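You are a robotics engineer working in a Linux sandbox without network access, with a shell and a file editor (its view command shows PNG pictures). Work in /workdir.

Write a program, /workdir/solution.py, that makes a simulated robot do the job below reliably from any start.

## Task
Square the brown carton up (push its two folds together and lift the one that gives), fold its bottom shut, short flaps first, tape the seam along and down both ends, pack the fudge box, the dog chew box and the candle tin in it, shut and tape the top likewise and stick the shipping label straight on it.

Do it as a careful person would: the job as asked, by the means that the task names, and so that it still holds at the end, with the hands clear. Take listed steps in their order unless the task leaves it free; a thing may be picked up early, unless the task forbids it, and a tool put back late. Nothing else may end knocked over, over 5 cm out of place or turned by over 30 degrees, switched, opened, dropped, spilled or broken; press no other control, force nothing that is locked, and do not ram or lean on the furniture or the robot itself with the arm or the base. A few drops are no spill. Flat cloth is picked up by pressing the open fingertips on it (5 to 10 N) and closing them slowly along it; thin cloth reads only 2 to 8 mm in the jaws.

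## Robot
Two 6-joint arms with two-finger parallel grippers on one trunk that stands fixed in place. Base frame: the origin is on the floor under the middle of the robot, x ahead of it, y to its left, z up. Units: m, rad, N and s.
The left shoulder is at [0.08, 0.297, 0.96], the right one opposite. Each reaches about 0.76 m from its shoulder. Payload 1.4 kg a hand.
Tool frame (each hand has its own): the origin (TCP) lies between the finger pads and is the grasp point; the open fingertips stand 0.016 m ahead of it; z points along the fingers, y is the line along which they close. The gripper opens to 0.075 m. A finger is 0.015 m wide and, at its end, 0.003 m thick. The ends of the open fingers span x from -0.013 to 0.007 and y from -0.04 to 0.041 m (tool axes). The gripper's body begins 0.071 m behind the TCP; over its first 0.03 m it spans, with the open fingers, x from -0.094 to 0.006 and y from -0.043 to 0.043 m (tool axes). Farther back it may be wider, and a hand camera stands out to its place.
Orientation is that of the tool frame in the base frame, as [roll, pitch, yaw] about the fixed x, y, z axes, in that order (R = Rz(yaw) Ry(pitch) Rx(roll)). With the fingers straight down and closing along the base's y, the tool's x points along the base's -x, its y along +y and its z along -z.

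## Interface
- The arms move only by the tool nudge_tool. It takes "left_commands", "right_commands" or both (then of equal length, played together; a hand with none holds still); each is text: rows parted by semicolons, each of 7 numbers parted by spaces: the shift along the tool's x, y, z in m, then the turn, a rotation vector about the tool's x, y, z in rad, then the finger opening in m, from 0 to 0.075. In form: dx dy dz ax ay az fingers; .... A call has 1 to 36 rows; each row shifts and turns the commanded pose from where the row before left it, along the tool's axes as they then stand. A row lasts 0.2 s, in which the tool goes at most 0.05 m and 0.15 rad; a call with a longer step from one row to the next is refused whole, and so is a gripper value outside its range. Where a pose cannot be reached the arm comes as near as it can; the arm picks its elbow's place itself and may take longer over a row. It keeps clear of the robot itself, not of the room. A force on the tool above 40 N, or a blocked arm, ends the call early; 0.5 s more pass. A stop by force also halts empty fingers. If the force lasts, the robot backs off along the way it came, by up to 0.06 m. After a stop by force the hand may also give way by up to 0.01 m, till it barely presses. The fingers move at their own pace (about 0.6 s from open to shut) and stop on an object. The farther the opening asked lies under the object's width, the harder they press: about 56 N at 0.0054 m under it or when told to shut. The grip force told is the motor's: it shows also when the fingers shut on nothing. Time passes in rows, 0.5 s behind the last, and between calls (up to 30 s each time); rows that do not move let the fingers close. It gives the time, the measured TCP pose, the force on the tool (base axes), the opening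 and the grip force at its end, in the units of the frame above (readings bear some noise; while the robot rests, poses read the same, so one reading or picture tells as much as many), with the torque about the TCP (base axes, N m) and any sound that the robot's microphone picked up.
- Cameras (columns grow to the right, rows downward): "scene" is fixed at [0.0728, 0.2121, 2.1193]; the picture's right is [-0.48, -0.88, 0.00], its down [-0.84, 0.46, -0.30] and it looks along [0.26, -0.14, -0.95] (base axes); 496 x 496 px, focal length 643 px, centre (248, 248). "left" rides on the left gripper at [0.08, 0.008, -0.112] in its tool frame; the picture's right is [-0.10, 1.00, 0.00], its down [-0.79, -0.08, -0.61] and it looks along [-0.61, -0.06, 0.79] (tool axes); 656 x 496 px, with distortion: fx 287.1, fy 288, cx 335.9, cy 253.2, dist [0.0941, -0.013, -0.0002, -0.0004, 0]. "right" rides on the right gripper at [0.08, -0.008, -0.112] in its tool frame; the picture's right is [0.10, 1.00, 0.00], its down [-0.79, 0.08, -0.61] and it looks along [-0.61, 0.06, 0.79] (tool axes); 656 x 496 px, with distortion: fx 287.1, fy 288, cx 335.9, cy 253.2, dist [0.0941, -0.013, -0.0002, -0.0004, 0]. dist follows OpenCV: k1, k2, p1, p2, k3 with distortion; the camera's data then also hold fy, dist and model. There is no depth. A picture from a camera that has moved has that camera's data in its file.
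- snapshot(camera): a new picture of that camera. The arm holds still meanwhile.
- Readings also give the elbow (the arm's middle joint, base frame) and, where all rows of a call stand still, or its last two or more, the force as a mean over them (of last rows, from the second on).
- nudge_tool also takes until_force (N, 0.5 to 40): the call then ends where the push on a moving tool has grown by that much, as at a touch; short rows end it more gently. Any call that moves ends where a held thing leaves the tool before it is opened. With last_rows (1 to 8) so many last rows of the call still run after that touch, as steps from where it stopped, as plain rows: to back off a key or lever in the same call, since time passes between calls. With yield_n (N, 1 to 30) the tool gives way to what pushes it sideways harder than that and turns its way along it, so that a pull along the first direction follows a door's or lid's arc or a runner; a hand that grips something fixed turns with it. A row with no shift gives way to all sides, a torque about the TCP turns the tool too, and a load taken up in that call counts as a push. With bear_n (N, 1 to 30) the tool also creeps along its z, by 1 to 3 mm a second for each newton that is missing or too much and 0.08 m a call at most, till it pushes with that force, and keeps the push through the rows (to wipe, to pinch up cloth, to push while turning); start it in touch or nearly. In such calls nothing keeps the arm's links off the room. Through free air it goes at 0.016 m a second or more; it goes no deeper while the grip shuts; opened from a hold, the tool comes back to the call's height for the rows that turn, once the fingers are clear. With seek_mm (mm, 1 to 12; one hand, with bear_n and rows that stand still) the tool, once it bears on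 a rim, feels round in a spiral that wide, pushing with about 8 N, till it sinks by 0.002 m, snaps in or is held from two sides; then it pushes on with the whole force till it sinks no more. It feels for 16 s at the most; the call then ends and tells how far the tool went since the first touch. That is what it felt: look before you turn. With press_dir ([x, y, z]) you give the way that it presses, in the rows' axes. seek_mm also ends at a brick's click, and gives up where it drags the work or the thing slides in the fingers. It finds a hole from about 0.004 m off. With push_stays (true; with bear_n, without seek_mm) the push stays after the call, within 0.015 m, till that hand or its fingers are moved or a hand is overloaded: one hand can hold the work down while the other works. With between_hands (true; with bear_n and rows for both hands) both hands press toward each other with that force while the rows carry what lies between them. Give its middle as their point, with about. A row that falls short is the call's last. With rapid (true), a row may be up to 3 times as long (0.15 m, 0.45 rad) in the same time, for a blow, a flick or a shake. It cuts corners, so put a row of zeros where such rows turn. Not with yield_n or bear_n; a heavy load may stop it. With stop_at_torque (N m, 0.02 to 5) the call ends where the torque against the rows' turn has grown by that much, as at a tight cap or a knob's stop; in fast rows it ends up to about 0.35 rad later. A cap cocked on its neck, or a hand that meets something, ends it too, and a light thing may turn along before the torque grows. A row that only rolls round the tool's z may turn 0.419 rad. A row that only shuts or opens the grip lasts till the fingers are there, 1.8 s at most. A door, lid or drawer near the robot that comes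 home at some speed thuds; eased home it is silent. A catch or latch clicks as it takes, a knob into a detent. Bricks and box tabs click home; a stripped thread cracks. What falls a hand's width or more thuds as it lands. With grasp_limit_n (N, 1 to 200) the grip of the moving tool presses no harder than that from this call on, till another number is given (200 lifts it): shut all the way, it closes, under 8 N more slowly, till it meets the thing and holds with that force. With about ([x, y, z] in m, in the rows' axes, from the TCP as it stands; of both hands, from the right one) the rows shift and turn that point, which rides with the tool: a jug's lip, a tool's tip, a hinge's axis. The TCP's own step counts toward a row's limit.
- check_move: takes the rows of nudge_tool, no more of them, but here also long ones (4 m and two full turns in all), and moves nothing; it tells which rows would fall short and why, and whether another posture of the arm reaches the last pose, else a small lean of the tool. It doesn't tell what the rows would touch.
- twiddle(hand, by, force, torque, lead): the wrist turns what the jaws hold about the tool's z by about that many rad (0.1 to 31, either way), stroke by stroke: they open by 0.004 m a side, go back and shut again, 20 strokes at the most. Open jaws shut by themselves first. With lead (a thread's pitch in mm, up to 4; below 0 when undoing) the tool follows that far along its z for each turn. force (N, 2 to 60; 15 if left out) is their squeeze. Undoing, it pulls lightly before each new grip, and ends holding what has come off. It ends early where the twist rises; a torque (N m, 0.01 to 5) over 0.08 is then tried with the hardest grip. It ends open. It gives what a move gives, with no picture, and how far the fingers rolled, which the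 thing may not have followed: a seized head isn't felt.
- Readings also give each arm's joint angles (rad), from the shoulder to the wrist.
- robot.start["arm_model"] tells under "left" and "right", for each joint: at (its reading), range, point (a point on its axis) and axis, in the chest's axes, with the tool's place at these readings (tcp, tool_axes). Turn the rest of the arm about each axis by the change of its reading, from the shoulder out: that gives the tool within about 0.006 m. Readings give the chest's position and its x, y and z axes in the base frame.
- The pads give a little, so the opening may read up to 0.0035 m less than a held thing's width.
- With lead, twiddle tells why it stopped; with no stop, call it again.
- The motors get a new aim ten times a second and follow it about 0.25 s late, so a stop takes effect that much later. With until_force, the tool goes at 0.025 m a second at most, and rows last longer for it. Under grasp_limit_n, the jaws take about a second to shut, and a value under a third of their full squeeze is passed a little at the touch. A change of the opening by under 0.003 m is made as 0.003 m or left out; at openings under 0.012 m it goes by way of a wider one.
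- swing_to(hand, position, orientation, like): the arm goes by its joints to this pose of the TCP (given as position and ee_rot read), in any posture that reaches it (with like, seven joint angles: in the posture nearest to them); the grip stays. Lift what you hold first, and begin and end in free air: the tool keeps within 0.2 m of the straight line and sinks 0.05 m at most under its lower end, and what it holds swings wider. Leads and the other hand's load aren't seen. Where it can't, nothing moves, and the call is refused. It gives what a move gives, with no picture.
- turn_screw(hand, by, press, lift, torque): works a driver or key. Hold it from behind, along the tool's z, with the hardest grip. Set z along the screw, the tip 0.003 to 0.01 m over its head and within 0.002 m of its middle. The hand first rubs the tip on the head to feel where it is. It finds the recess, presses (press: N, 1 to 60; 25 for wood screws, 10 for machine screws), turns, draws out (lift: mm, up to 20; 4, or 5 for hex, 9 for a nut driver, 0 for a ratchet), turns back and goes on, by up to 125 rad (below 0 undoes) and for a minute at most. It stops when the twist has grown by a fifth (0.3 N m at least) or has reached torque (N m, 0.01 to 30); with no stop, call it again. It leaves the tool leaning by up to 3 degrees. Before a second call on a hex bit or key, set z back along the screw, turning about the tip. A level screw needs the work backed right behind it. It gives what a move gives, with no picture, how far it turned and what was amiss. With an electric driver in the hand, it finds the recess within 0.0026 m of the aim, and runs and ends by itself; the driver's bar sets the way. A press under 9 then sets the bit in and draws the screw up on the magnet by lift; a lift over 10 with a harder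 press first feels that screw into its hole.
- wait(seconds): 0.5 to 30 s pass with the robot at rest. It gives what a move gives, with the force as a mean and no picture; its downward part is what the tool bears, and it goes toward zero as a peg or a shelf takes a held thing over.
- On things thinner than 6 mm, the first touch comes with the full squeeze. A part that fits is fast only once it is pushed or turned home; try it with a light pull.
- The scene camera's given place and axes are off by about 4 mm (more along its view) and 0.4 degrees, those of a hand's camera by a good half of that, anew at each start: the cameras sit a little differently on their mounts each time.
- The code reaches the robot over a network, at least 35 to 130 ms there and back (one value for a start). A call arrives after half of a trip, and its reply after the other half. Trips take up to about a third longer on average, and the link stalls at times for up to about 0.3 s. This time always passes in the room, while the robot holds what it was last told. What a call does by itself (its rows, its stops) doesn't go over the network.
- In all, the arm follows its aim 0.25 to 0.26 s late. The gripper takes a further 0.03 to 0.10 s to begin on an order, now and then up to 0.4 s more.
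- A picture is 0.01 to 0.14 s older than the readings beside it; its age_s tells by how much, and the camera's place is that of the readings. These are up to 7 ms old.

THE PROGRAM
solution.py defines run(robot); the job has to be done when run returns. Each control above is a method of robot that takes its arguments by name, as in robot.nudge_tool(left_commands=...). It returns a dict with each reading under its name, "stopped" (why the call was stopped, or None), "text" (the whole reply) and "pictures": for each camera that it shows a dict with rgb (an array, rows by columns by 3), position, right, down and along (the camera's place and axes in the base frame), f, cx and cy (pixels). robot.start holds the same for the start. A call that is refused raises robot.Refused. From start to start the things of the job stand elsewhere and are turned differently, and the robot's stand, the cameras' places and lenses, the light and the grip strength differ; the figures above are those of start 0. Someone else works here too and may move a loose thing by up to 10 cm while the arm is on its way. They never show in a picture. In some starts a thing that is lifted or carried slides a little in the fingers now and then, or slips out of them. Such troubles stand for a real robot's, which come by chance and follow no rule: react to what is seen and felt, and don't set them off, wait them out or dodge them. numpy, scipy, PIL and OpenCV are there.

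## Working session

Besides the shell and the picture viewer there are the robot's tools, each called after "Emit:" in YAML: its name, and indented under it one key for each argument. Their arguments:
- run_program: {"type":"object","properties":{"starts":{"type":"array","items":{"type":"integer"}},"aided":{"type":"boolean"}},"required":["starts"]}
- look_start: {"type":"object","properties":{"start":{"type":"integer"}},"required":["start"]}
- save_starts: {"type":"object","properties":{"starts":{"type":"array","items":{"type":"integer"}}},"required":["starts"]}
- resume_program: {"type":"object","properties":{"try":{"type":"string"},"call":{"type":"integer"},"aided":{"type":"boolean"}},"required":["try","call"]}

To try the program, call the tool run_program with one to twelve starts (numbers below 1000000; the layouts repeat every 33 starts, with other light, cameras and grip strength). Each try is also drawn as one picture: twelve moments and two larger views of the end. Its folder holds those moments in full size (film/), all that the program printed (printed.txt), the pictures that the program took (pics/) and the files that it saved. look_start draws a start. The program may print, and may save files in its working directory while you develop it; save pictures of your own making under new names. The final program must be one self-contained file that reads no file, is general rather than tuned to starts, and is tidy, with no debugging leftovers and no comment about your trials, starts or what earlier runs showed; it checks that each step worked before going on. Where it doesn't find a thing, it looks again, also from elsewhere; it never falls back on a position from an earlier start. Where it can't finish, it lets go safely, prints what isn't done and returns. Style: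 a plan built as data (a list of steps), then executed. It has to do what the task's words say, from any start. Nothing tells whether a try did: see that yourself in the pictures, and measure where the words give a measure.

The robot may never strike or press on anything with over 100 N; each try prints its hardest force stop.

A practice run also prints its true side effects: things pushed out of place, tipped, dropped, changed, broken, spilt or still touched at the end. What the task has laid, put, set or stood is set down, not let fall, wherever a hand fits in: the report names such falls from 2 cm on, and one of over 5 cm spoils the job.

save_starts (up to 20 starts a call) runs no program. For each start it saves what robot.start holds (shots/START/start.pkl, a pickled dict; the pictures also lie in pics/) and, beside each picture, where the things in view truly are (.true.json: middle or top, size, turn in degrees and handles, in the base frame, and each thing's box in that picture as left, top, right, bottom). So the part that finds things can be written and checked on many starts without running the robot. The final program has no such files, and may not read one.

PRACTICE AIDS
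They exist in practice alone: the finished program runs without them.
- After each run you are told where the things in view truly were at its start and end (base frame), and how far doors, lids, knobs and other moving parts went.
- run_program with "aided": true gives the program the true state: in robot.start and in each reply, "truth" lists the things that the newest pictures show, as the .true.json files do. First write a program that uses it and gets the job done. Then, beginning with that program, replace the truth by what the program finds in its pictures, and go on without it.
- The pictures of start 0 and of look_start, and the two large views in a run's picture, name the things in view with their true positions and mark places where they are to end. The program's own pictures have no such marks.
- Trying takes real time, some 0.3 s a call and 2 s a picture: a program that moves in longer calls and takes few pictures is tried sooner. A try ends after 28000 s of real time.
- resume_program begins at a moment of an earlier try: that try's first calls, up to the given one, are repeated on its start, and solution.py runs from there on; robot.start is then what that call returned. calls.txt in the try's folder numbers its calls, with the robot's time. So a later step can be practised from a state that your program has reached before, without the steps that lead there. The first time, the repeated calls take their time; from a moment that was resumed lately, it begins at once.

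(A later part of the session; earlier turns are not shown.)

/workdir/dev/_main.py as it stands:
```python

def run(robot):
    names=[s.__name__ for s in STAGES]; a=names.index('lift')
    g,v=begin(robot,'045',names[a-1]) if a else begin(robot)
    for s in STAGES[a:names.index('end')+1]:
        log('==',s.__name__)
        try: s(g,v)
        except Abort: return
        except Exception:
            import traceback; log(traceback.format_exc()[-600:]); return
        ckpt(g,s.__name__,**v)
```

```bash
cd /workdir/dev; cat kin.py rig.py dbg.py go.sh
```

```text
import numpy as np
from scipy.spatial.transform import Rotation as Rot

def unit(v):
    v = np.asarray(v, float)
    return v / np.linalg.norm(v)

def rot(axis, angle):
    x, y, z = unit(axis)
    c, s = np.cos(angle), np.sin(angle)
    k = 1 - c
    return np.array([[c + x*x*k, x*y*k - z*s, x*z*k + y*s],
                     [y*x*k + z*s, c + y*y*k, y*z*k - x*s],
                     [z*x*k - y*s, z*y*k + x*s, c + z*z*k]])

def rotvec(R):
    return Rot.from_matrix(R).as_rotvec()

def pose(p, R=None):
    T = np.eye(4)
    T[:3, 3] = p
    if R is not None:
        T[:3, :3] = R
    return T

def axes(z, x=None, y=None):
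    """Tool orientation from the fingers' direction and a hint for the x or the y axis."""
    z = unit(z)
    if x is not None:
        y = unit(np.cross(z, x))
    x = unit(np.cross(y, z))
    return np.column_stack([x, np.cross(z, x), z])

JOINTS = (0, 1, 3, 4, 5, 6)

class Arm:
    def __init__(self, start, hand):
        m = start["arm_model"][hand]
        chest = np.array(start["chest position"])
        self.at = np.array([m["at"][j] for j in JOINTS])
        self.lo, self.hi = np.array([m["range"][j] for j in JOINTS]).T
        self.points = np.array([m["point"][j] for j in JOINTS]) + chest
        self.dirs = np.array([unit(m["axis"][j]) for j in JOINTS])
        self.home = pose(np.array(m["tcp"]) + chest, Rot.from_matrix(np.array(m["tool_axes"]).T).as_matrix())

    def chain(self, q):
        R, t = np.eye(3), np.zeros(3)
        pts, dirs = [], []
        for p, a, d in zip(self.points, self.dirs, q - self.at):
            pts.append(R @ p + t)
            dirs.append(R @ a)
            Q = rot(a, d)
            t = t + R @ (p - Q @ p)
            R = R @ Q
        return pose(t, R) @ self.home, np.array(pts), np.array(dirs)

    def fk(self, q):
        return self.chain(q)[0]

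    def jac(self, q):
        T, pts, dirs = self.chain(q)
        return T, np.vstack([np.cross(dirs, T[:3, 3] - pts).T, dirs.T])

    def ik(self, T, q, margin=0.0, iters=40, lever=0.25):
        """Joint angles for a pose; lever weighs a radian of turn against a metre of shift."""
        lo, hi = self.lo + margin, self.hi - margin
        q = np.clip(q, lo, hi)
        w = np.array([1, 1, 1, lever, lever, lever])
        for _ in range(iters):
            F, J = self.jac(q)
            e = np.r_[T[:3, 3] - F[:3, 3], rotvec(T[:3, :3] @ F[:3, :3].T)] * w
            if np.linalg.norm(e) < 5e-5:
                break
            J = J * w[:, None]
            for _ in range(2):
                dq = np.linalg.solve(J.T @ J + 2e-5 * np.eye(6), J.T @ e)
                J[:, ((q <= lo) & (dq < 0)) | ((q >= hi) & (dq > 0))] = 0
            if np.abs(dq).max() < 1e-4:
                break
            q = np.clip(q + dq * min(1, 0.4 / np.abs(dq).max()), lo, hi)
        return q, float(np.linalg.norm(e))

    def nearest(self, T, q):
        """The pose itself if it is in reach, else the same place with the tool leaning."""
        q, miss = self.ik(T, q, margin=0.02)
        if miss < 3e-4:
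            return T, q
        q, _ = self.ik(T, q, margin=0.02, lever=0.02)
        return self.fk(q), q
from kin import *
HANDS = ("left", "right")
OPEN = 0.075
STIFFNESS = np.array([80, 80, 80, 20, 10, 10.])

def between(A, B, s):
    R = A[:3, :3] @ Rot.from_rotvec(s * rotvec(A[:3, :3].T @ B[:3, :3])).as_matrix()
    return pose(A[:3, 3] + s * (B[:3, 3] - A[:3, 3]), R)

def gap(A, B):
    return np.linalg.norm(B[:3, 3] - A[:3, 3]), np.linalg.norm(rotvec(A[:3, :3].T @ B[:3, :3]))

def shifted(T, d):
    return pose(T[:3, 3] + d, T[:3, :3])

class Rig:
    def __init__(self, robot):
        self.robot = robot
        self.last = robot.start
        self.arm = {h: Arm(robot.start, h) for h in HANDS}
        self.cmd = {h: self.at(h) for h in HANDS}
        self.grip = {h: OPEN for h in HANDS}

    def at(self, hand):
        r = self.last
        return pose(r[hand + "_position"], Rot.from_euler("xyz", r[hand + "_ee_rot"]).as_matrix())

    def joints(self, hand):
        return np.array(self.last[hand + "_joint angles"])[list(JOINTS)]

    def width(self, hand):
        return self.last[hand + "_width"]

    def force(self, hand):
        return np.array(self.last.get(hand + "_mean force", self.last[hand + "_contact_force"]))

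    def move(self, step=0.035, turn=0.13, grip=None, rest=0, **kw):
        paths = {h: kw.pop(h) for h in HANDS if h in kw}
        paths = {h: list(p) if isinstance(p, list) else [p] for h, p in paths.items()}
        self.grip.update(grip or {})
        rows = {h: [] for h in paths}
        prev = {h: self.cmd[h] for h in paths}
        for k in range(len(next(iter(paths.values())))):
            gaps = [gap(prev[h], paths[h][k]) for h in paths]
            n = int(np.ceil(max(1, *[max(d / step, a / turn) for d, a in gaps]) - 1e-9))
            for h in paths:
                rows[h] += [between(prev[h], paths[h][k], (i + 1) / n) for i in range(n)]
                prev[h] = paths[h][k]
        for h in paths:
            rows[h] += [prev[h]] * rest
        for h in paths:
            q = self.joints(h)
            for i, T in enumerate(rows[h]):
                rows[h][i], q = self.arm[h].nearest(T, q)
            self.note(h, paths[h][-1], rows[h][-1])
        prev, fine = dict(self.cmd), {h: [] for h in paths}
        for k in range(len(next(iter(rows.values())))):
            n = int(max(max(d / 0.048, a / 0.145) for d, a in (gap(prev[h], rows[h][k]) for h in paths))) + 1
            for h in paths:
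                fine[h] += [between(prev[h], rows[h][k], (i + 1) / n) for i in range(n)]
                prev[h] = rows[h][k]
        rows = fine
        total = len(next(iter(rows.values())))
        size = int(np.ceil(total / np.ceil(total / 36)))
        for k in range(0, total, size):
            text = {}
            for h in paths:
                lines = []
                for T in rows[h][k:k + size]:
                    D = np.linalg.inv(self.cmd[h]) @ T
                    lines.append(" ".join("%.6f" % v for v in (*D[:3, 3], *rotvec(D[:3, :3]), self.grip[h])))
                    self.cmd[h] = T
                text[h + "_commands"] = ";".join(lines)
            self.last = self.robot.nudge_tool(**text, **kw)
            why = self.last["stopped"] or next((v for k, v in self.last.items() if "out of reach" in k), None)
            if why:
                for h in paths:
                    self.cmd[h] = self.at(h)
                return why

    def braced(self, hand, T, *loads):
        """The pose to command so that the soft arm rests at T under these (point, force) loads."""
        arm = self.arm[hand]
        T, q = arm.nearest(T, self.joints(hand))
        F, J = arm.jac(q)
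        w = sum(np.r_[f, np.cross(p - T[:3, 3], f)] for p, f in loads)
        return arm.fk(q - J.T @ w / STIFFNESS)

    def strain(self, hand):
        """Joint torques that the room puts on the arm, from how far it lies off its command."""
        arm = self.arm[hand]
        q, _ = arm.ik(self.at(hand), self.joints(hand))
        return (q - arm.ik(self.cmd[hand], q)[0]) * STIFFNESS, q

    def note(self, *a):
        pass

    def jaws(self, **kw):
        grip = {h: kw.pop(h) for h in HANDS if h in kw}
        return self.move(grip=grip, **{h: self.cmd[h] for h in grip}, **kw)

    def wait(self, seconds):
        self.last = self.robot.wait(seconds=seconds)

    def snap(self, camera):
        self.shot = self.robot.snapshot(camera=camera)
        return self.shot["pictures"][camera]
from rig import *
import pickle, os, json, cv2
np.set_printoptions(precision=4, suppress=True, linewidth=170)
_log = open('log.txt', 'w')
def log(*a):
    print(*a, file=_log, flush=True)
_n = [0]
TRUTH = {}
def upd(r):
    for t in r.get('truth', []) or []:
        TRUTH[t['name']] = t
    return {t['name']: t for t in r.get('truth', []) or []}
def pic(g, cam, tag):
    p = g.snap(cam)
    _n[0] += 1
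    name = '%02d%s_%s' % (_n[0], cam[0], tag)
    cv2.imwrite(name + '.png', p['rgb'][..., ::-1])
    pickle.dump(dict(pic=p, truth=g.shot.get('truth'), last={k: v for k, v in g.last.items() if k not in ('pictures', 'truth')}), open(name + '.pkl', 'wb'))
    upd(g.shot)
    return p
_prev = {}
def ints(v, k=1):
    return ','.join('%d' % round(x * k) for x in v)
def state(g, tag, hands=HANDS):
    T = upd(g.last)
    s = '%s t%.0f' % (tag, g.last['clock'])
    if g.last.get('stopped'): s += ' STOP(' + str(g.last['stopped'])[8:60] + ')'
    for k in g.last:
        if 'sound' in k or 'heard' in k or 'micro' in k: s += ' %s=%s' % (k, g.last[k])
    def changed(key, text):
        if _prev.get(key) != text:
            _prev[key] = text
            return ' ' + key + text
        return ''
    for key, n in (('C', 'brown carton'), ('G', 'red tape gun'), ('L', 'shipping label'), ('Fu', 'fudge box'), ('Do', 'dog chew box'), ('Ti', 'candle tin')):
        c = T.get(n)
        if c: s += changed(key, '[%s y%.0f t%s]' % (ints(c['centre'], 1000), c.get('yaw'), c.get('tilt')))
    for n, t in sorted(T.items(), key=lambda a: a[0].split()[::-1]):
        if 'now' in t and 'back wall' not in n:
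            w = n.split()[2:]
            s += changed(''.join(x[0] for x in w[:2]) if len(w) == 3 else 'W', '=%d' % round(t['now']))
    for h in hands:
        M, C = g.at(h), g.cmd[h]
        s += ' |%s %s e%s r%s F%s w%.1f' % (h[0], ints(M[:3, 3], 1000), ints(M[:3, 3] - C[:3, 3], 1000), ints(np.degrees(rotvec(M[:3, :3] @ C[:3, :3].T))), ints(g.force(h)), g.width(h) * 1000)
    log(s)
def tip(p, R, ahead=0.016):
    return pose(np.asarray(p, float) - R[:, 2] * ahead, R)
D2R = np.pi / 180
DOWN = axes([0, 0, -1], y=[0, 1, 0])
BOARD = 0.748

import glob
UP = np.array([0, 0, 1.])
class Proxy:
    def __init__(self, robot):
        self.r = robot; self.Refused = robot.Refused; self.start = dict(robot.start); self.n = 0
    def __getattr__(self, name):
        f = getattr(self.r, name)
        def call(**kw):
            self.n += 1
            return f(**kw)
        return call
def key(r):
    return (round(r['clock'], 1), tuple(r['left_position']), tuple(r['right_position']))
CK = {}
def ckpt(g, name, **v):
    CK[name] = dict(clock=g.last['clock'], pos=np.r_[g.last['left_position'], g.last['right_position']], cmd=dict(g.cmd), grip=dict(g.grip), v=v, n=g.robot.n, truth=dict(TRUTH))
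    pickle.dump(CK, open('ck.pkl', 'wb'))
    log('CKPT', name, 'call', g.robot.n)
def begin(robot, run=None, name=None):
    robot = Proxy(robot)
    if 'arm_model' not in robot.start or run:
        s0 = pickle.load(open('/workdir/shots/0/start.pkl', 'rb'))
        robot.start['arm_model'] = s0['arm_model']; robot.start['chest position'] = s0['chest position']
    g = Rig(robot)
    v = {}
    if run:
        c = pickle.load(open(glob.glob('/workdir/runs/%s*/ck.pkl' % run)[0], 'rb'))[name]
        g.cmd, g.grip, v, robot.n = c['cmd'], c['grip'], c['v'], c['n']
        TRUTH.update(c['truth'])
        log('resumed', g.last['clock'], c['clock'], ints(np.r_[g.last['left_position'], g.last['right_position']] - c['pos'], 1000))
    upd(robot.start)
    return g, v
class Abort(Exception): pass
_move = Rig.move
def _checked(self, **kw):
    why = _move(self, **kw)
    if why and not any(k in kw for k in ('until_force', 'stop_at_torque')):
        state(self, 'ABORT ' + str(why)[:150]); pic(self, 'scene', 'abort'); raise Abort()
    return why
Rig.move = _checked
def _note(self, h, A, B):
    d, a = gap(A, B)
    if d > .002 or a > .03: log('  lean', h, ints(A[:3, 3], 1000), '%.0fmm %.0fdeg' % (d * 1000, np.degrees(a)))
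Rig.note = _note

def aim(eye, target, xh=(0, 0, -1)):
    """tool pose whose camera at eye sees target in the free upper part of the picture"""
    eye = np.array(eye, float)
    R = axes(np.array(target) - eye, x=xh) @ rot([0, 1, 0], 14 * D2R)
    return pose(eye - R @ [0.08, 0, -0.112], R)
def settle(g, h, T, n=2):
    for _ in range(n):
        M, C = g.at(h), g.cmd[h]
        g.move(**{h: pose(C[:3, 3] + T[:3, 3] - M[:3, 3], T[:3, :3] @ M[:3, :3].T @ C[:3, :3])}, rest=1)
    C = g.cmd[h]
    dp, dR = C[:3, 3] - T[:3, 3], C[:3, :3] @ T[:3, :3].T
    return lambda X: pose(X[:3, 3] + dp, dR @ X[:3, :3])
_known = set(['stopped', 'text', 'clock', 'chest position', 'chest axes', 'truth', 'pictures'] + [h + k for h in HANDS for k in ('_position', '_ee_rot', '_contact_force', '_mean force', '_moment', '_width', '_gripper_force', '_joint angles', '_elbow', " joints allow a turn about the tool's z of")])
_getattr = Proxy.__getattr__
def _noisy(self, name):
    f = _getattr(self, name)
    def call(**kw):
        r = f(**kw)
        if name in ('nudge_tool', 'wait', 'swing_to'):
            ex = {k: v for k, v in r.items() if k not in _known}
            if ex: log('  extra', str(ex)[:330])
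        return r
    return call
Proxy.__getattr__ = _noisy
DATA=[]
_move2 = Rig.move
def _rec(self, **kw):
    why = _move2(self, **kw)
    DATA.append(dict(cmd=dict(self.cmd), last={k: v for k, v in self.last.items() if k not in ('pictures', 'truth', 'text')}))
    pickle.dump(DATA, open('data.pkl', 'wb'))
    return why
Rig.move = _rec
#!/bin/bash
# go.sh file.py RUN FROM TO : build a dev program that runs stages FROM..TO
cd /workdir/dev
python3 - "$@" <<'P'
import sys,pickle,glob
f,run,a,b=sys.argv[1:5]
open('_main.py','w').write('''
def run(robot):
    names=[s.__name__ for s in STAGES]; a=names.index(%r)
    g,v=begin(robot,%r,names[a-1]) if a else begin(robot)
    for s in STAGES[a:names.index(%r)+1]:
        log('==',s.__name__)
        try: s(g,v)
        except Abort: return
        except Exception:
            import traceback; log(traceback.format_exc()[-600:]); return
        ckpt(g,s.__name__,**v)
'''%(a,run,b))
if run!='-':
    d=glob.glob('/workdir/runs/%s*'%run)[0]
    print(d.split('/')[-1],{k:c['n'] for k,c in pickle.load(open(d+'/ck.pkl','rb')).items()})
P
./build.sh kin.py rig.py dbg.py $(grep -q "^from p1" $1 && echo p1.py) $1 _main.py
```

```bash
cd /workdir/dev; cat p1.py
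```

```text
from dbg import *
S=dict(left=1,right=-1); X=np.array([1.,0,0]); Y=np.array([0,1.,0])
def walls(g):
    log('   ',' '.join(n.split()[2][0]+':'+ints(t['centre'],1000) for n,t in upd(g.last).items() if n.endswith(' wall')))
def Rb(b): return axes([np.cos(b*D2R),0,-np.sin(b*D2R)],y=[0,1,0])
def square(g,v):
    c=np.array(TRUTH['brown carton']['centre']); yaw=TRUTH['brown carton']['yaw']*D2R
    u=np.array([np.cos(yaw),np.sin(yaw),0]); up=UP; c[2]=BOARD; fw=np.cross(up,u)
    def RLf(th): return axes(u*np.sin(th*D2R)-up*np.cos(th*D2R)+fw*0.35,x=[-1,0,0])
    def RRf(th): return axes(-u*np.sin(th*D2R)-up*np.cos(th*D2R),x=[-1,0,0])
    RL=RLf(38); RR=RRf(15)
    pl=c-u*0.13-fw*0.005; pr=c+u*0.31
    g.move(left=tip(pl+up*0.15,RL),right=tip(pr+up*0.15,RR),grip=dict(left=0,right=0))
    g.move(left=tip(pl-up*0.002,RL),right=tip(pr-up*0.002,RR),step=0.02)
    g.move(left=shifted(g.cmd['left'],u*0.025),right=shifted(g.cmd['right'],-u*0.04),step=0.008); state(g,'in',[])
    def at(a,D): return tip(c-u*.12+D*(u*np.cos(a*D2R)+up*np.sin(a*D2R))-up*0.002,RRf(15-a*0.4))
    g.move(right=[at(4,0.39),at(15,0.39),at(25,0.39),at(30,0.39),at(30,0.35),at(33,0.31),at(35,0.28)],step=0.015); state(g,'sq',[])
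    d=np.array([.483,-.11,BOARD])-c
    g.move(left=shifted(g.cmd['left'],up*.014-u*.012),step=.01)
    g.move(left=shifted(g.cmd['left'],d),right=shifted(g.cmd['right'],d),step=.01); state(g,'shift',[]); c=c+d
    v['c']=c; v['u']=u
def further(g,v):
    c,u=v['c'],v['u']; up=UP; fw=np.cross(UP,u)
    def RRf(th): return axes(-u*np.sin(th*D2R)-up*np.cos(th*D2R)+fw*.2,x=[-1,0,0])
    def at(W):
        return tip(c+u*.125+.17*(u*np.cos(W*D2R)+up*np.sin(W*D2R))-up*.008,RRf(0))
    L=g.cmd['left']; p=L[:3,3]+L[:3,2]*.016
    g.move(left=tip(p-up*.003,axes(u*np.sin(55*D2R)-up*np.cos(55*D2R)+fw*0.35,x=[-1,0,0])),right=at(95),step=.01,turn=.06); state(g,'tilt')
    g.move(right=[at(W) for W in (110,120,128)],step=.01); g.wait(10); state(g,'far',[])
    g.move(right=[at(W) for W in (115,100,85,75)]+[shifted(at(70),u*.05+up*.03)],step=.015); state(g,'back',[])
    g.move(left=shifted(g.cmd['left'],-u*.05+up*.08))
    W=TRUTH['brown carton right wall']['now']*D2R; v['W']=W
    v['c']=np.array(TRUTH['brown carton']['centre'])+.085*(u*np.cos(W)+up*np.sin(W))
def Rf(b,psi=20): return rot(Y,b*D2R)@axes([np.cos(psi*D2R),np.sin(psi*D2R),0],y=[0,0,-1])
def pinch(g,v):
    W=v['W']; c=np.array(TRUTH['brown carton']['centre']); u=v['u']; fw=np.cross(UP,u)
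    P=c+.17*(u*np.cos(W)+UP*np.sin(W))-fw*.108
    g.move(left=shifted(g.cmd['left'],[-.05,.1,.1]))
    g.move(right=[shifted(g.cmd['right'],[-.08,0,.08]),pose(P+[-.075,-.08,.06],Rf(45)),pose(P+[-.06,-.02,.022],Rf(35)),pose(P+UP*.005,Rf(25))],grip=dict(right=.06),step=.025,rest=1); state(g,'pre')
    g.move(right=pose(P+[.002,.003,.022],Rf(25)),grip=dict(right=.025),step=.006,rest=1); state(g,'half')
    g.move(right=pose(P+[.02,.02,.09],Rf(25)),grip=dict(right=0),step=.018,rest=1); state(g,'pinch')
    v['P']=P
def stand(g,v):
    P=v['P']; K=np.array([.365,-.08,BOARD])
    def at(a): return K+rot(Y,a*D2R)@np.array([-.243,0,.17])
    g.move(right=[pose(P+[.02,.04,.14],Rf(45)),pose(at(65)+UP*.025,Rf(76))],step=.02,turn=.09,rest=2); state(g,'up')
    g.move(right=[pose(at(a),Rf(76)) for a in (65,70,75,80,85,90)],step=.015,rest=2); state(g,'down')
def T_(n): return np.array(TRUTH['brown carton'+n]['centre'])
def frame(g):
    c=T_(''); yaw=TRUTH['brown carton']['yaw']*D2R; u=np.array([np.cos(yaw),np.sin(yaw),0]); fw=np.cross(UP,u)
    W=[TRUTH[n]['now'] for n in ('brown carton right wall','brown carton left wall') if n in upd(g.shot)][0]*D2R
    e=u*np.cos(W)+fw*np.sin(W)
    return c+e*.085,u,e
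def flaps(g): pic(g,'scene','f'); log({k[13:].replace(' flap',''):t['now'] for k,t in upd(g.shot).items() if 'now' in t and 'top' not in k})
def Rn(h,b=87,psi=20): return rot(Y,b*D2R)@axes([np.cos(psi*D2R),-S[h]*np.sin(psi*D2R),0],y=[0,0,S[h]])
def hold0(g,h,front):
    P=front*[1,1,0]+[-.003,S[h]*.07,BOARD+.246]; T=pose(P,Rn(h))
    g.move(**{h:[shifted(T,[-.012,S[h]*.05,.085]),shifted(T,[-.01,0,.06]),T]},grip={h:.06},rest=1)
    g.jaws(**{h:0}); state(g,'hold')
def letgo(g,h):
    g.jaws(**{h:.04}); C=g.cmd[h]
    g.move(**{h:[shifted(C,[-.01,0,.06]),shifted(C,[-.03,S[h]*.2,.08])]})
def fold(g,h,c):
    def at(th,r=.068):
        o=Y*S[h]; R=axes(-o*np.sin(40*D2R)-UP*np.cos(40*D2R),x=o)
        return tip(c+o*.12+r*(UP*np.cos(th*D2R)-o*np.sin(th*D2R))+X*np.interp(th,[45,100],[-.062,0]),R)
    g.move(**{h:[shifted(at(-30),UP*.06+Y*S[h]*.04),shifted(at(-30),Y*S[h]*.03)]},grip={h:0},rest=1); state(g,'pre')
    for ths in ((-15,0),(15,30),(45,60),(75,90),(100,110,120),(135,150)):
        g.move(**{h:[at(t) for t in ths]},step=.012); state(g,'th%d'%ths[-1])
    flaps(g)
    g.move(**{h:[at(110),at(80),shifted(at(40),UP*.04+Y*S[h]*.05)]},step=.02,rest=1); state(g,'out',[])
def release(g,v):
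    g.move(left=shifted(g.cmd['left'],UP*.14))
    g.jaws(right=.04); C=g.cmd['right']; g.move(right=[shifted(C,[-.01,-.02,.06]),shifted(C,[-.07,-.2,.08])]); state(g,'off',[])
def short(g,v):
    pic(g,'scene','a'); c,u,e=frame(g); c[2]=BOARD+.186; n=-u
    def at(h,th,lead,r=.066):
        o=n*S[h]; R=axes(-o*np.sin(42*D2R)-UP*np.cos(42*D2R),x=o); t=th*D2R
        return tip(c+o*.122+r*(UP*np.cos(t)-o*np.sin(t))-lead*(UP*np.sin(t)+o*np.cos(t)),R)
    g.move(**{h:[shifted(at(h,0,-.05),UP*.06),at(h,0,-.03)] for h in HANDS},grip=dict(left=.06,right=.06),rest=1); state(g,'pre')
    for ths in ((0,10,20,30,45),(60,75,90,105,120,126)):
        g.move(**{h:[at(h,t,min(.022,t*.001)) for t in ths] for h in HANDS},step=.012); state(g,'th%d'%ths[-1])
        if abs(TRUTH['brown carton right wall']['now']-90)>14: break
    g.wait(18); state(g,'dwell')
    g.move(**{h:[at(h,100,0),at(h,80,0),shifted(at(h,40,0),UP*.04+n*S[h]*.05)] for h in HANDS},step=.02,rest=1); state(g,'out',[])
    flaps(g)
def fm(th,o): t=th*D2R; return UP*np.cos(t)-o*np.sin(t), o*np.cos(t)+UP*np.sin(t)
def long(g,v):
    pic(g,'scene','a'); c,u,e=frame(g); c[2]=BOARD+.187; fw=np.cross(UP,u)
    def RP(th,psi=62*D2R): f,m=fm(th,fw); return axes(-f*np.cos(psi)-u*np.sin(psi),y=m)
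    def P(th,r=.064): return pose(c+fw*.087+u*.102+fm(th,fw)[0]*r,RP(th))
    def N(th,r=.064): f,m=fm(th,-fw); return pose(c-fw*.087-u*.108+f*r,axes(u,x=-f))
    L=tip(c-u*.062-fw*.035-UP*.027,axes(u*np.sin(42*D2R)-UP*np.cos(42*D2R),x=-u))
    P0=pose(P(2)[:3,3],RP(7))
    g.move(left=[shifted(L,UP*.1-u*.03),shifted(L,UP*.06),L],right=[shifted(P0,UP*.07+u*.1),shifted(P0,UP*.02+u*.05),P0],grip=dict(left=0,right=.05),rest=1); state(g,'pre',[])
    g.jaws(right=0)
    g.move(right=[shifted(P(t),-UP*.008) for t in (12,28,46,60,74)],turn=.09); state(g,'far',[])
    g.move(left=[shifted(L,UP*.05-u*.02),shifted(L,UP*.08-u*.1),shifted(N(0),-u*.07),N(0)],grip=dict(left=.05),rest=1)
    g.jaws(left=0)
    g.move(left=[shifted(N(t),-UP*.006) for t in (12,28,46,60,74)],turn=.09); state(g,'near')
    g.move(left=N(48),grip=dict(left=.012),turn=.1); g.move(left=[shifted(N(42),-u*.06),shifted(N(30),-u*.09+UP*.05)],grip=dict(left=.02)); state(g,'free',[])
    RN=axes(u*np.sin(25*D2R)-UP*np.cos(25*D2R),x=-u)
    def H(x,z): return tip(c-u*.06+fw*(x+.025)+UP*z,RN)
    g.move(left=[shifted(H(-.075,.11),-u*.05),H(-.075,.10),H(-.07,.07),H(-.047,.057),H(-.022,.036),H(-.008,.003),H(-.015,-.01)],grip=dict(left=.05),step=.02,rest=1); state(g,'press')
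    g.move(right=P(70),left=H(-.025,-.015),grip=dict(right=.012),rest=1); state(g,'open',[])
    g.move(right=[shifted(P(70),UP*.005+u*.06),shifted(P(50),UP*.05+u*.15)],step=.02); state(g,'away',['left'])
    g.move(left=H(-.025,-.045),step=.01,rest=2); state(g,'flat',['left']); pic(g,'scene','in'); flaps(g)
    v['c']=c; v['u']=u
STAGES=[square,further,pinch,stand,release,short,long]
def gripf(al,gx=-.07,flip=1):
    a=al*D2R
    return tip([gx,-.018,-.024],axes([np.cos(a),0,-np.sin(a)],x=flip*np.array([np.sin(a),0,np.cos(a)])))
def gunpose():
    t=TRUTH['red tape gun']; return pose(t['centre'],rot(UP,t['yaw']*D2R))
ROLL=np.array([.14,-.048,0])
def gun(g,v):
    g.move(right=pose([.36,-.44,.97],DOWN),grip=dict(right=.055)); pic(g,'scene','look')
    G=gunpose(); H=gripf(90,-.06,-1); v['G0']=G
    g.move(right=[shifted(G@H,UP*.12),shifted(G@H,UP*.05)]); g.move(right=G@H,step=.015)
    g.jaws(right=0)
    G2=pose(G[:3,3],rot(UP,35*D2R))
    g.move(right=[shifted(G@H,UP*.02),shifted(G2@H,UP*.02),G2@H],step=.015,turn=.08); state(g,'turned',['right'])
    g.jaws(right=.055); g.move(right=shifted(g.cmd['right'],UP*.1))
    G=gunpose(); H=gripf(60,-.045,1)
    mid=[pose(g.cmd['right'][:3,3],rot(UP,a*D2R)@g.cmd['right'][:3,:3]) for a in (-60,-120,-170)]
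    g.move(right=mid+[shifted(G@H,UP*.1)]); g.move(right=G@H,step=.015)
    g.jaws(right=0); state(g,'grip',['right'])
    G=gunpose(); Hm=np.linalg.inv(G)@g.at('right'); v['Hm']=Hm
    g.move(right=shifted(g.cmd['right'],UP*.15),step=.02); state(g,'lift',['right'])
    Gu=pose([.44,-.40,1.04],rot(UP,.5)@np.column_stack([[0,0,-1],[0,-1,0],[-1,0,0]]))
    g.move(right=Gu@Hm,turn=.1,rest=3); state(g,'upright')
def gunat(c,u,s,z,th,x=0):
    t=-u; fw=np.cross(UP,u); a=th*D2R
    R=np.column_stack([-UP*np.cos(a)-t*np.sin(a),-t*np.cos(a)+UP*np.sin(a),-fw])
    return pose(c+t*s+UP*z+fw*x-R@ROLL,R)
def truegun(g,v):
    G=g.at('right')@np.linalg.inv(v['Hm']); upd(g.last); t=TRUTH['red tape gun']
    a=unit(G[:3,:3]@[-.0935,-.018,0]); b=unit(np.array(t['handles'][0])-t['centre'])
    return pose(t['centre'],Rot.from_rotvec(np.cross(a,b)).as_matrix()@G[:3,:3]),G
def gstate(g,v,tag):
    c,u=v['c'],v['u']; out=''
    for G in truegun(g,v)[::-1]:
        p=G[:3,3]+G[:3,:3]@ROLL-c
        out+=' (s%d z%d x%d th%.0f)'%(-p@u*1000,p[2]*1000,p@np.cross(UP,u)*1000,np.degrees(np.arctan2(G[:3,0]@u,-G[2,0])))
    G=g.at('right')@np.linalg.inv(v['Hm']); tau,q=g.strain('right'); T,J=g.arm['right'].jac(q)
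    def Jp(p): return J[:3]+np.cross(J[3:].T,p-T[:3,3]).T
    tau=tau-Jp(G[:3,3]+G[:3,:3]@COM).T@(-UP*WEIGHT); w=1/np.array([1,1,1,.3,.15,.15])
    F=np.linalg.lstsq(Jp(G[:3,3]+G[:3,:3]@ROLL).T*w[:,None],tau*w,rcond=None)[0]
    state(g,tag+out+' F(%.1f %.1f %.1f)'%(-F@u,F[2],F@np.cross(UP,u)),[])
COM=np.array([.01,0,0]); WEIGHT=5.
def roller(g,v):
    c,u=v['c'],v['u']
    def P(s,z,th,Fs=0,Fz=0,x=0):
        G=gunat(c,u,s,z,th,x)
        return g.braced('right',G@v['Hm'],(G[:3,3]+G[:3,:3]@COM,-UP*WEIGHT),(G[:3,3]+G[:3,:3]@ROLL,-u*Fs+UP*Fz))
    return P
def hd(b): return np.array([np.cos(b*D2R),np.sin(b*D2R),0])
def lean(d,p): return d*np.cos(p*D2R)-UP*np.sin(p*D2R)
def push(g,h,p,R,F,off=0):
    return g.braced(h,tip(p+R[:,1]*off,R),(p,-F))
def heading(u): return np.degrees(np.arctan2(-u[1],-u[0]))%360
def slide(g,c0,b0,c1,b1,z):
    def at(k,gapw,F):
        c=c0+(c1-c0)*k; b=b0+(b1-b0)*k; t=hd(b); c=np.r_[c[:2],z]
        RL=axes(lean(-t,35),x=-UP); RR=axes(lean(hd(min(b,86)),28),x=-X)
        return dict(left=push(g,'left',c+t*(.124+gapw),RL,-t*F),right=push(g,'right',c-t*(.126+gapw),RR,t*F))
    def path(L): return {h:[p[h] for p in L] for h in HANDS}
    up=lambda P,d: {h:shifted(P[h],UP*d) for h in HANDS}
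    g.move(**path([up(at(0,.06,0),.13),at(0,.03,0)]),grip=dict(left=.06,right=0))
    g.move(**path([at(0,0,0),at(0,0,3)]),step=.015,rest=1); state(g,'squeeze')
    g.move(**path([at(k,0,3) for k in (.25,.5,.75,1)]),step=.015,turn=.08,rest=2); state(g,'slid')
    g.move(**path([at(1,0,0),at(1,.03,0),up(at(1,.04,0),.13)]),step=.02); state(g,'off',[])
def lift(g,v):
    g.move(left=[shifted(g.cmd['left'],UP*.13),shifted(g.cmd['left'],UP*.15+Y*.12)],step=.025)
def turn(g,v):
    pic(g,'scene','a'); c,u,e=frame(g); slide(g,c,heading(u),np.array([.425,-.08,0]),135,BOARD+.125)
def hold(g,v):
    pic(g,'scene','a'); c,u,e=frame(g); c[2]=BOARD+.189; v['c'],v['u']=c,u
    RN=axes(lean(u,62),x=-u)
    def H(z,F): return push(g,'left',c-u*.07+UP*z,RN,-UP*F)
    g.move(left=[H(.11,0),H(.075,0)],grip=dict(left=.075),rest=1)
    g.move(left=[H(.04,2),H(.025,6)],step=.015); g.move(left=H(0,16),grip=dict(left=.055),step=.008,rest=2); state(g,'held',['left'])
def tape(g,v):
    c,u=v['c'],v['u']; P=roller(g,v); t=-u; fw=np.cross(UP,u)
    def go(tag,*pts,step=.008): g.move(right=[P(*p) for p in pts],step=step,rest=1); gstate(g,v,tag)
    go('pre',(-.17,-.055,-12),step=.02)
    go('press',(-.135,-.055,-12),(-.135,-.055,-12,-4))
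    go('up',(-.135,-.005,-5,-4,-1))
    go('edge',(-.134,.01,0,-1.5,-1),(-.13,.017,5,0,0))
    go('on',(-.122,.015,8,0,1),(-.115,.0125,8,-.5,5),(-.05,.0125,5,-.5,5))
    d=unit(fw+t*.8); RL=axes(lean(-d,38),x=d); p=c+fw*.062+t*.06
    g.move(left=[shifted(g.at('left'),UP*.03),tip(p+UP*.04,RL)],grip=dict(left=.055)); g.move(left=push(g,'left',p,RL,-UP*12),grip=dict(left=0),step=.012,rest=1); state(g,'side',['left'])
    go('top',(.03,.0125,15,-.5,5),(.08,.0125,38,-.5,5)); pic(g,'scene','top')
def end(g,v):
    c,u=v['c'],v['u']; P=roller(g,v); t=-u
    def go(tag,*pts,step=.008): g.move(right=[P(*p) for p in pts],step=step,rest=1); gstate(g,v,tag)
    go('top',(.11,.0125,40,0,4))
    go('edge',(.12,.0125,42,1,3),(.131,.009,44,2,2))
    go('edge',(.135,-.003,45,3,0))
    go('down',(.135,-.03,45,4,0)); go('down',(.135,-.06,45,4,0)); pic(g,'scene','down')
    go('off',(.14,-.06,45),(.17,-.05,35)); go('off',(.19,.0,20),(.17,.06,10),step=.015); pic(g,'scene','off')
    go('away',(0,.06,0),(-.2,.05,-5),step=.025)
    g.move(left=[shifted(g.at('left'),UP*.05),aim(c+t*.27+UP*.1,c+t*.12-UP*.03)],grip=dict(left=.075)); pic(g,'left','end'); pic(g,'scene','end')
STAGES+=[lift,turn,gun,hold,tape,end]
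```

```bash
cd /workdir; ls runs | tail -3; ls L/ L/film | head -60; cat L/log.txt | tail -40
```

```text
051_start11
052_start11
053_start11
L/:
01s_a.pkl
01s_a.png
02s_look.pkl
02s_look.png
03s_a.pkl
03s_a.png
04s_top.pkl
04s_top.png
05s_abort.pkl
05s_abort.png
calls.txt
ck.pkl
data.pkl
film
film.png
log.txt
pics
printed.txt
solution.py

L/film:
00_122s.png
01_122s.png
02_133s.png
03_138s.png
04_146s.png
05_154s.png
06_167s.png
07_176s.png
08_187s.png
09_200s.png
10_201s.png
11_201s.png
resumed 122.3 122.2 0,0,0,0,0,0
== lift
CKPT lift call 43
== turn
squeeze t130 C[356,-91,884 y-84 t90] G[439,-466,777 y10 t0] Fu[310,240,766 y-86 t0] Ti[315,-355,768 y-90 t0] bb=47 fb=48 lb=87 rb=87 ft=1 rt=0 W=90 |l 428,57,883 e2,9,-5 r1,0,1 F-3,3,1 w60.0 |r 450,-218,882 e1,-8,-3 r-1,0,0 F1,-3,0 w0.0
slid t133 C[379,-131,884 y-44 t90] |l 326,17,877 e-8,7,-16 r3,2,-1 F-1,2,-1 w60.0 |r 514,-185,881 e7,-11,-1 r-1,-3,-1 F-3,-1,0 w0.0
  lean right 541,-211,1011 0mm 6deg
off t136
CKPT turn call 48
== gun
turned t145 G[439,-464,777 y36 t0] lt=0 |r 401,-514,776 e1,1,7 r0,0,0 F-5,2,4 w21.7
grip t157 G[441,-462,779 y37 t3] |r 409,-511,773 e2,-2,6 r0,0,0 F-1,0,3 w21.7
lift t160 G[430,-461,899 y37 t2] |r 398,-509,897 e-8,1,-20 r-1,4,0 F0,0,-5 w21.7
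upright t167 G[427,-397,1020 y171 t85] |l 302,45,1010 e2,0,-2 r0,0,0 F0,0,0 w60.0 |r 429,-380,1075 e-7,-1,-21 r1,5,-1 F0,0,-5 w21.7
CKPT gun call 61
== hold
held t173 C[378,-132,884 y-44 t90] bb=88 fb=90 lb=90 rb=90 |l 384,-16,952 e28,-26,60 r-9,-10,0 F-2,3,17 w54.5
CKPT hold call 65
== tape
pre (s-166 z-51 x-2 th-12) (s-162 z-49 x-5 th-13) F(-0.4 0.9 -0.0) t176 G[609,-238,1014 y146 t88]
press (s-135 z-53 x3 th-12) (s-138 z-53 x-2 th-12) F(-4.0 0.0 0.5) t179 G[593,-217,1011 y146 t88]
  extra {'heard': 'rip'}
up (s-128 z7 x13 th-5) (s-127 z8 x7 th-6) F(-3.6 0.6 1.5) t182 heard=rip G[580,-196,1080 y139 t90] bb=89
edge (s-125 z15 x-4 th4) (s-122 z15 x-7 th4) F(0.3 0.2 -1.2) t184 C[378,-133,884 y-44 t90] G[552,-183,1095 y-81 t86] ft=2
  extra {'heard': 'snap, rip, rip'}
on (s-51 z13 x4 th5) (s-50 z14 x0 th6) F(-0.6 4.4 0.7) t187 heard=snap, rip, rip C[377,-133,884 y-44 t90] G[502,-126,1095 y-65 t88] bb=90
side t192 G[501,-125,1095 y-66 t88] |l 456,23,953 e28,-30,60 r-10,-10,-2 F0,-1,12 w0.0
  extra {'heard': 'rip, rip, rip, rip'}
top (s79 z14 x3 th38) (s81 z13 x0 th38) F(-1.0 5.0 1.2) t200 heard=rip, rip, rip, rip C[378,-133,884 y-44 t90] G[346,23,1090 y-47 t88] ft=1
CKPT tape call 74
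== end
  extra {'right hand out of reach, approached as far as the arm can': 'row 3 (row 3: the arm would meet the other arm; short by 0.006 m and 0.017 rad)', 'heard': 'rip'}
ABORT row 3 (row 3: the arm would meet the other arm; short by 0.006 m and 0.017 rad) t201 heard=rip G[334,34,1089 y-47 t87] L[545,260,823 y-90 t0] |l 455,23,953 e27,-30,60 r-10,-10,-2 F1,-1,13 w0.0 |r 302,71,1121 e0,0,0 r0,0,0 F0,-2,-1 w21.7
```

```bash
cd /workdir; rm -f v/a.png; python3 dev/mont.py a 2 2 L/04s_top.png L/05s_abort.png; cat dev/mont.py; cat dev/t8.py; cat dev/geo.py
```

```text
#!/usr/bin/env python3
# usage: mont.py out cols scale file...   (file may end with :x0,y0,x1,y1 crop and @180)
import sys,os
from PIL import Image, ImageDraw
out,cols,scale=sys.argv[1],int(sys.argv[2]),float(sys.argv[3])
ims=[]
for f in sys.argv[4:]:
    flip=f.endswith('@180'); f=f.replace('@180','')
    crop=None
    if ':' in f: f,c=f.split(':'); crop=tuple(map(int,c.split(',')))
    f=sorted(__import__('glob').glob(f))[0]; im=Image.open(f).convert('RGB')
    if crop: im=im.crop(crop)
    if flip: im=im.rotate(180)
    im=im.resize((int(im.width*scale),int(im.height*scale)),Image.LANCZOS)
    d=ImageDraw.Draw(im); d.rectangle((0,0,90,11),fill='black'); d.text((1,0),os.path.basename(f)[:-4],fill='yellow')
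    ims.append(im)
w=max(i.width for i in ims);h=max(i.height for i in ims)
W=Image.new('RGB',(w*cols,h*((len(ims)+cols-1)//cols)))
for k,i in enumerate(ims): W.paste(i,(w*(k%cols),h*(k//cols)))
W.save('/workdir/v/'+out+'.png')
from geo import *
import glob
Hm=pickle.load(open('/workdir/runs/046_start11/ck.pkl','rb'))['gun']['v']['Hm']
ROLL=np.array([.14,-.048,0])
def gunat(c,u,s,z,th,x=0):
    t=-u; fw=np.cross(UP,u); a=th*D2R
    R=np.column_stack([-UP*np.cos(a)-t*np.sin(a),-t*np.cos(a)+UP*np.sin(a),-fw])
    return pose(c+t*s+UP*z+fw*x-R@ROLL,R)
def gun_parts(G):
    return {k:tf(G,v) for k,v in dict(handle=boxv((-.154,-.033),(-.029,-.007),(-.026,.008)),roll=cyl((.025,.005,-.03),(.025,.005,.029),.06),nose=boxv((.06,.1525),(-.06,-.025),(-.03,.026))).items()}
def mind(PA,PB):
    r=near(PA,PB,.06); return min(r,key=lambda a:a[2]) if r else ('','',60)
if __name__=='__main__':
  for top in (.937,.857):
    for beta in (120,135,145):
      for cx,cy in ((.42,-.08),(.42,-.16),(.47,-.08),(.47,-.16)):
        c=np.array([cx,cy,top]); t=np.array([np.cos(beta*D2R),np.sin(beta*D2R),0]); u=-t; fw=np.cross(UP,u)
        d=unit(fw+t*.8); RL=axes(-d*np.sin(55*D2R)-UP*np.cos(55*D2R),x=d)
        ql,el,ml=ik('left',tip(c+fw*.06+t*.06,RL)); PL=arm_parts('left',ql,0)
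        q=None; ms=[]; cl=[]
        for s,z,th in ((-.15,-.055,-15),(-.135,.015,-5),(0,.013,10),(.06,.013,20),(.12,.013,38),(.135,-.055,38),(.19,-.04,30)):
            G=gunat(c,u,s,z+.025,th); q,e,m=ik('right',G@Hm,q); ms.append('X' if e>1e-3 else '%d'%np.degrees(m))
            if s>=0: cl.append((mind(arm_parts('right',q,.02),PL)[2],mind(gun_parts(gunat(c,u,s,z,th)),PL)[2]))
        print(top,beta,cx,cy,'L','X' if el>1e-3 else int(np.degrees(ml)),'R',*ms,'clear',np.min(cl,0))
"""Offline geometry: hand/arm/carton as convex pieces, clearance and drawing."""
import sys; sys.path.insert(0, '/workdir/dev')
from rig import *
import pickle, cv2, itertools
from scipy.spatial import ConvexHull
np.set_printoptions(precision=3, suppress=True, linewidth=170)
D2R = np.pi / 180; UP = np.array([0, 0, 1.]); BOARD = 0.748
S0 = pickle.load(open('/workdir/shots/0/start.pkl', 'rb'))
ARM = {h: Arm(S0, h) for h in HANDS}
def tip(p, R, ahead=0.016): return pose(np.asarray(p, float) - R[:, 2] * ahead, R)
def boxv(x, y, z): return np.array(list(itertools.product(x, y, z)), float)
def tf(T, P): return np.asarray(P) @ T[:3, :3].T + T[:3, 3]
def cyl(a, b, r, n=8):
    a, b = np.array(a, float), np.array(b, float); d = unit(b - a); e = unit(np.cross(d, [0.3, 0.5, 0.81])); f = np.cross(d, e)
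    ring = np.array([r * (np.cos(t) * e + np.sin(t) * f) for t in np.arange(n) * 2 * np.pi / n])
    return np.r_[a + ring, b + ring]
def hand_parts(T, w):
    P = {}
    for s, n in ((1, 'f+'), (-1, 'f-')):
        P[n] = np.r_[boxv((-.008, .007), (s * w / 2, s * (w / 2 + .003)), (.016,)), boxv((-.066, .007), (s * w / 2, s * (w / 2 + .026)), (-.068,))]
    P['body'] = boxv((-.094, .006), (-.043, .043), (-.101, -.071))
    P['motor'] = cyl((-.044, 0, -.1), (-.044, 0, -.2), .032)
    P['cam'] = np.r_[boxv((.068, .096), (-.018, .018), (-.128, -.1))]
    P['stalk'] = boxv((-.02, .07), (-.006, .006), (-.128, -.116))
    return {k: tf(T, v) for k, v in P.items()}
def arm_parts(h, q, w):
    T, p, d = ARM[h].chain(q)
    P = hand_parts(T, w)
    P['j6'] = cyl(p[4] - d[4] * .02, p[4] + d[4] * .02, .035) if False else cyl(p[4] - (p[4] - p[5] - d[5] * ((p[4] - p[5]) @ d[5])) * 0.1, p[4] + unit(p[4] - p[5] - d[5] * ((p[4] - p[5]) @ d[5])) * .045, .033)
    P['j5'] = cyl(p[3] - d[3] * .035, p[3] + d[3] * .035, .04)
    P['fore'] = cyl(p[2], p[3], .042)
    P['upper'] = cyl(p[1], p[2], .042)
    return P
LEN, WID, HGT, FLAP = .24, .17, .101, .085
def carton_parts(T, W=90, flaps={}):
    """Frame: x along the long walls, y front->back, z bottom->top, origin mid."""
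    c, s = np.cos(W * D2R), np.sin(W * D2R); e = np.array([c, s, 0]) * WID / 2; x = np.array([LEN / 2, 0, 0])
    K = [-x - e, x - e, x + e, -x + e]; P = {}
    for n, a, b in zip('frbl', K, K[1:] + K[:1]):
        d = unit(b - a); inn = np.cross(UP, d)
        P[n + 'W'] = np.array([p + UP * z + inn * t for p in (a, b) for z in (-HGT / 2, HGT / 2) for t in (-.002, .002)])
        for end, sg in (('b', -1), ('t', 1)):
            an = flaps.get(n + end, 0) * D2R; v = UP * sg * np.cos(an) + inn * np.sin(an); nn = np.cross(d, v)
            P[n + end] = np.array([p + UP * sg * HGT / 2 + v * l + nn * t for p in (a + d * .003, b - d * .003) for l in (0, FLAP) for t in (-.002, .002)])
    return {k: tf(T, v) for k, v in P.items()}
def dist(A, B):
    """Distance of convex hulls (0 if they meet), by Frank-Wolfe steps."""
    v = A.mean(0) - B.mean(0); lo = -1
    for i in range(60):
        n = np.linalg.norm(v)
        if n < 2e-4: return 0.
        s = A[np.argmin(A @ v)] - B[np.argmax(B @ v)]
        lo = max(lo, s @ v / n)
        if n - lo < 5e-4 or lo > .06: break
        d = s - v; v = v + d * np.clip(-(v @ d) / (d @ d), 0, 1)
    return max(lo, 0.)
def near(PA, PB, lim=.01, skip=()):
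    out = []
    for a, A in PA.items():
        for b, B in PB.items():
            if (a, b) in skip: continue
            if np.any(A.min(0) - B.max(0) > lim) or np.any(B.min(0) - A.max(0) > lim): continue
            d = dist(A, B)
            if d < lim: out.append((a, b, round(d * 1000)))
    return out
SEEDS = {'left': [np.array([.2, .8, 1.7, .3, 1.57, 0])], 'right': [np.array([.2, .8, 1.7, .3, 1.57, 0])]}
def ik(h, T, q=None):
    q, e = ARM[h].ik(T, SEEDS[h][0] if q is None else q, iters=60)
    return q, e, min((q - ARM[h].lo).min(), (ARM[h].hi - q).min())
def draw(groups, name='a', c=(.4, 0, .95), sc=550, size=420, frames=None):
    def one(groups):
        ims = []
        for u, v in (((0, -1, 0), (-1, 0, 0)), ((0, -1, 0), (0, 0, -1)), ((1, 0, 0), (0, 0, -1))):
            im = np.full((size, size, 3), 255, np.uint8)
            for P, col in groups:
                for V in P.values():
                    px = np.c_[(V - c) @ u, (V - c) @ v] * sc + size / 2
                    cv2.polylines(im, [cv2.convexHull(px.astype(np.int32))], True, col, 1, cv2.LINE_AA)
            ims.append(im)
        return np.hstack(ims)
    cv2.imwrite('/workdir/v/%s.png' % name, np.vstack([one(g) for g in (frames or [groups])]))
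```

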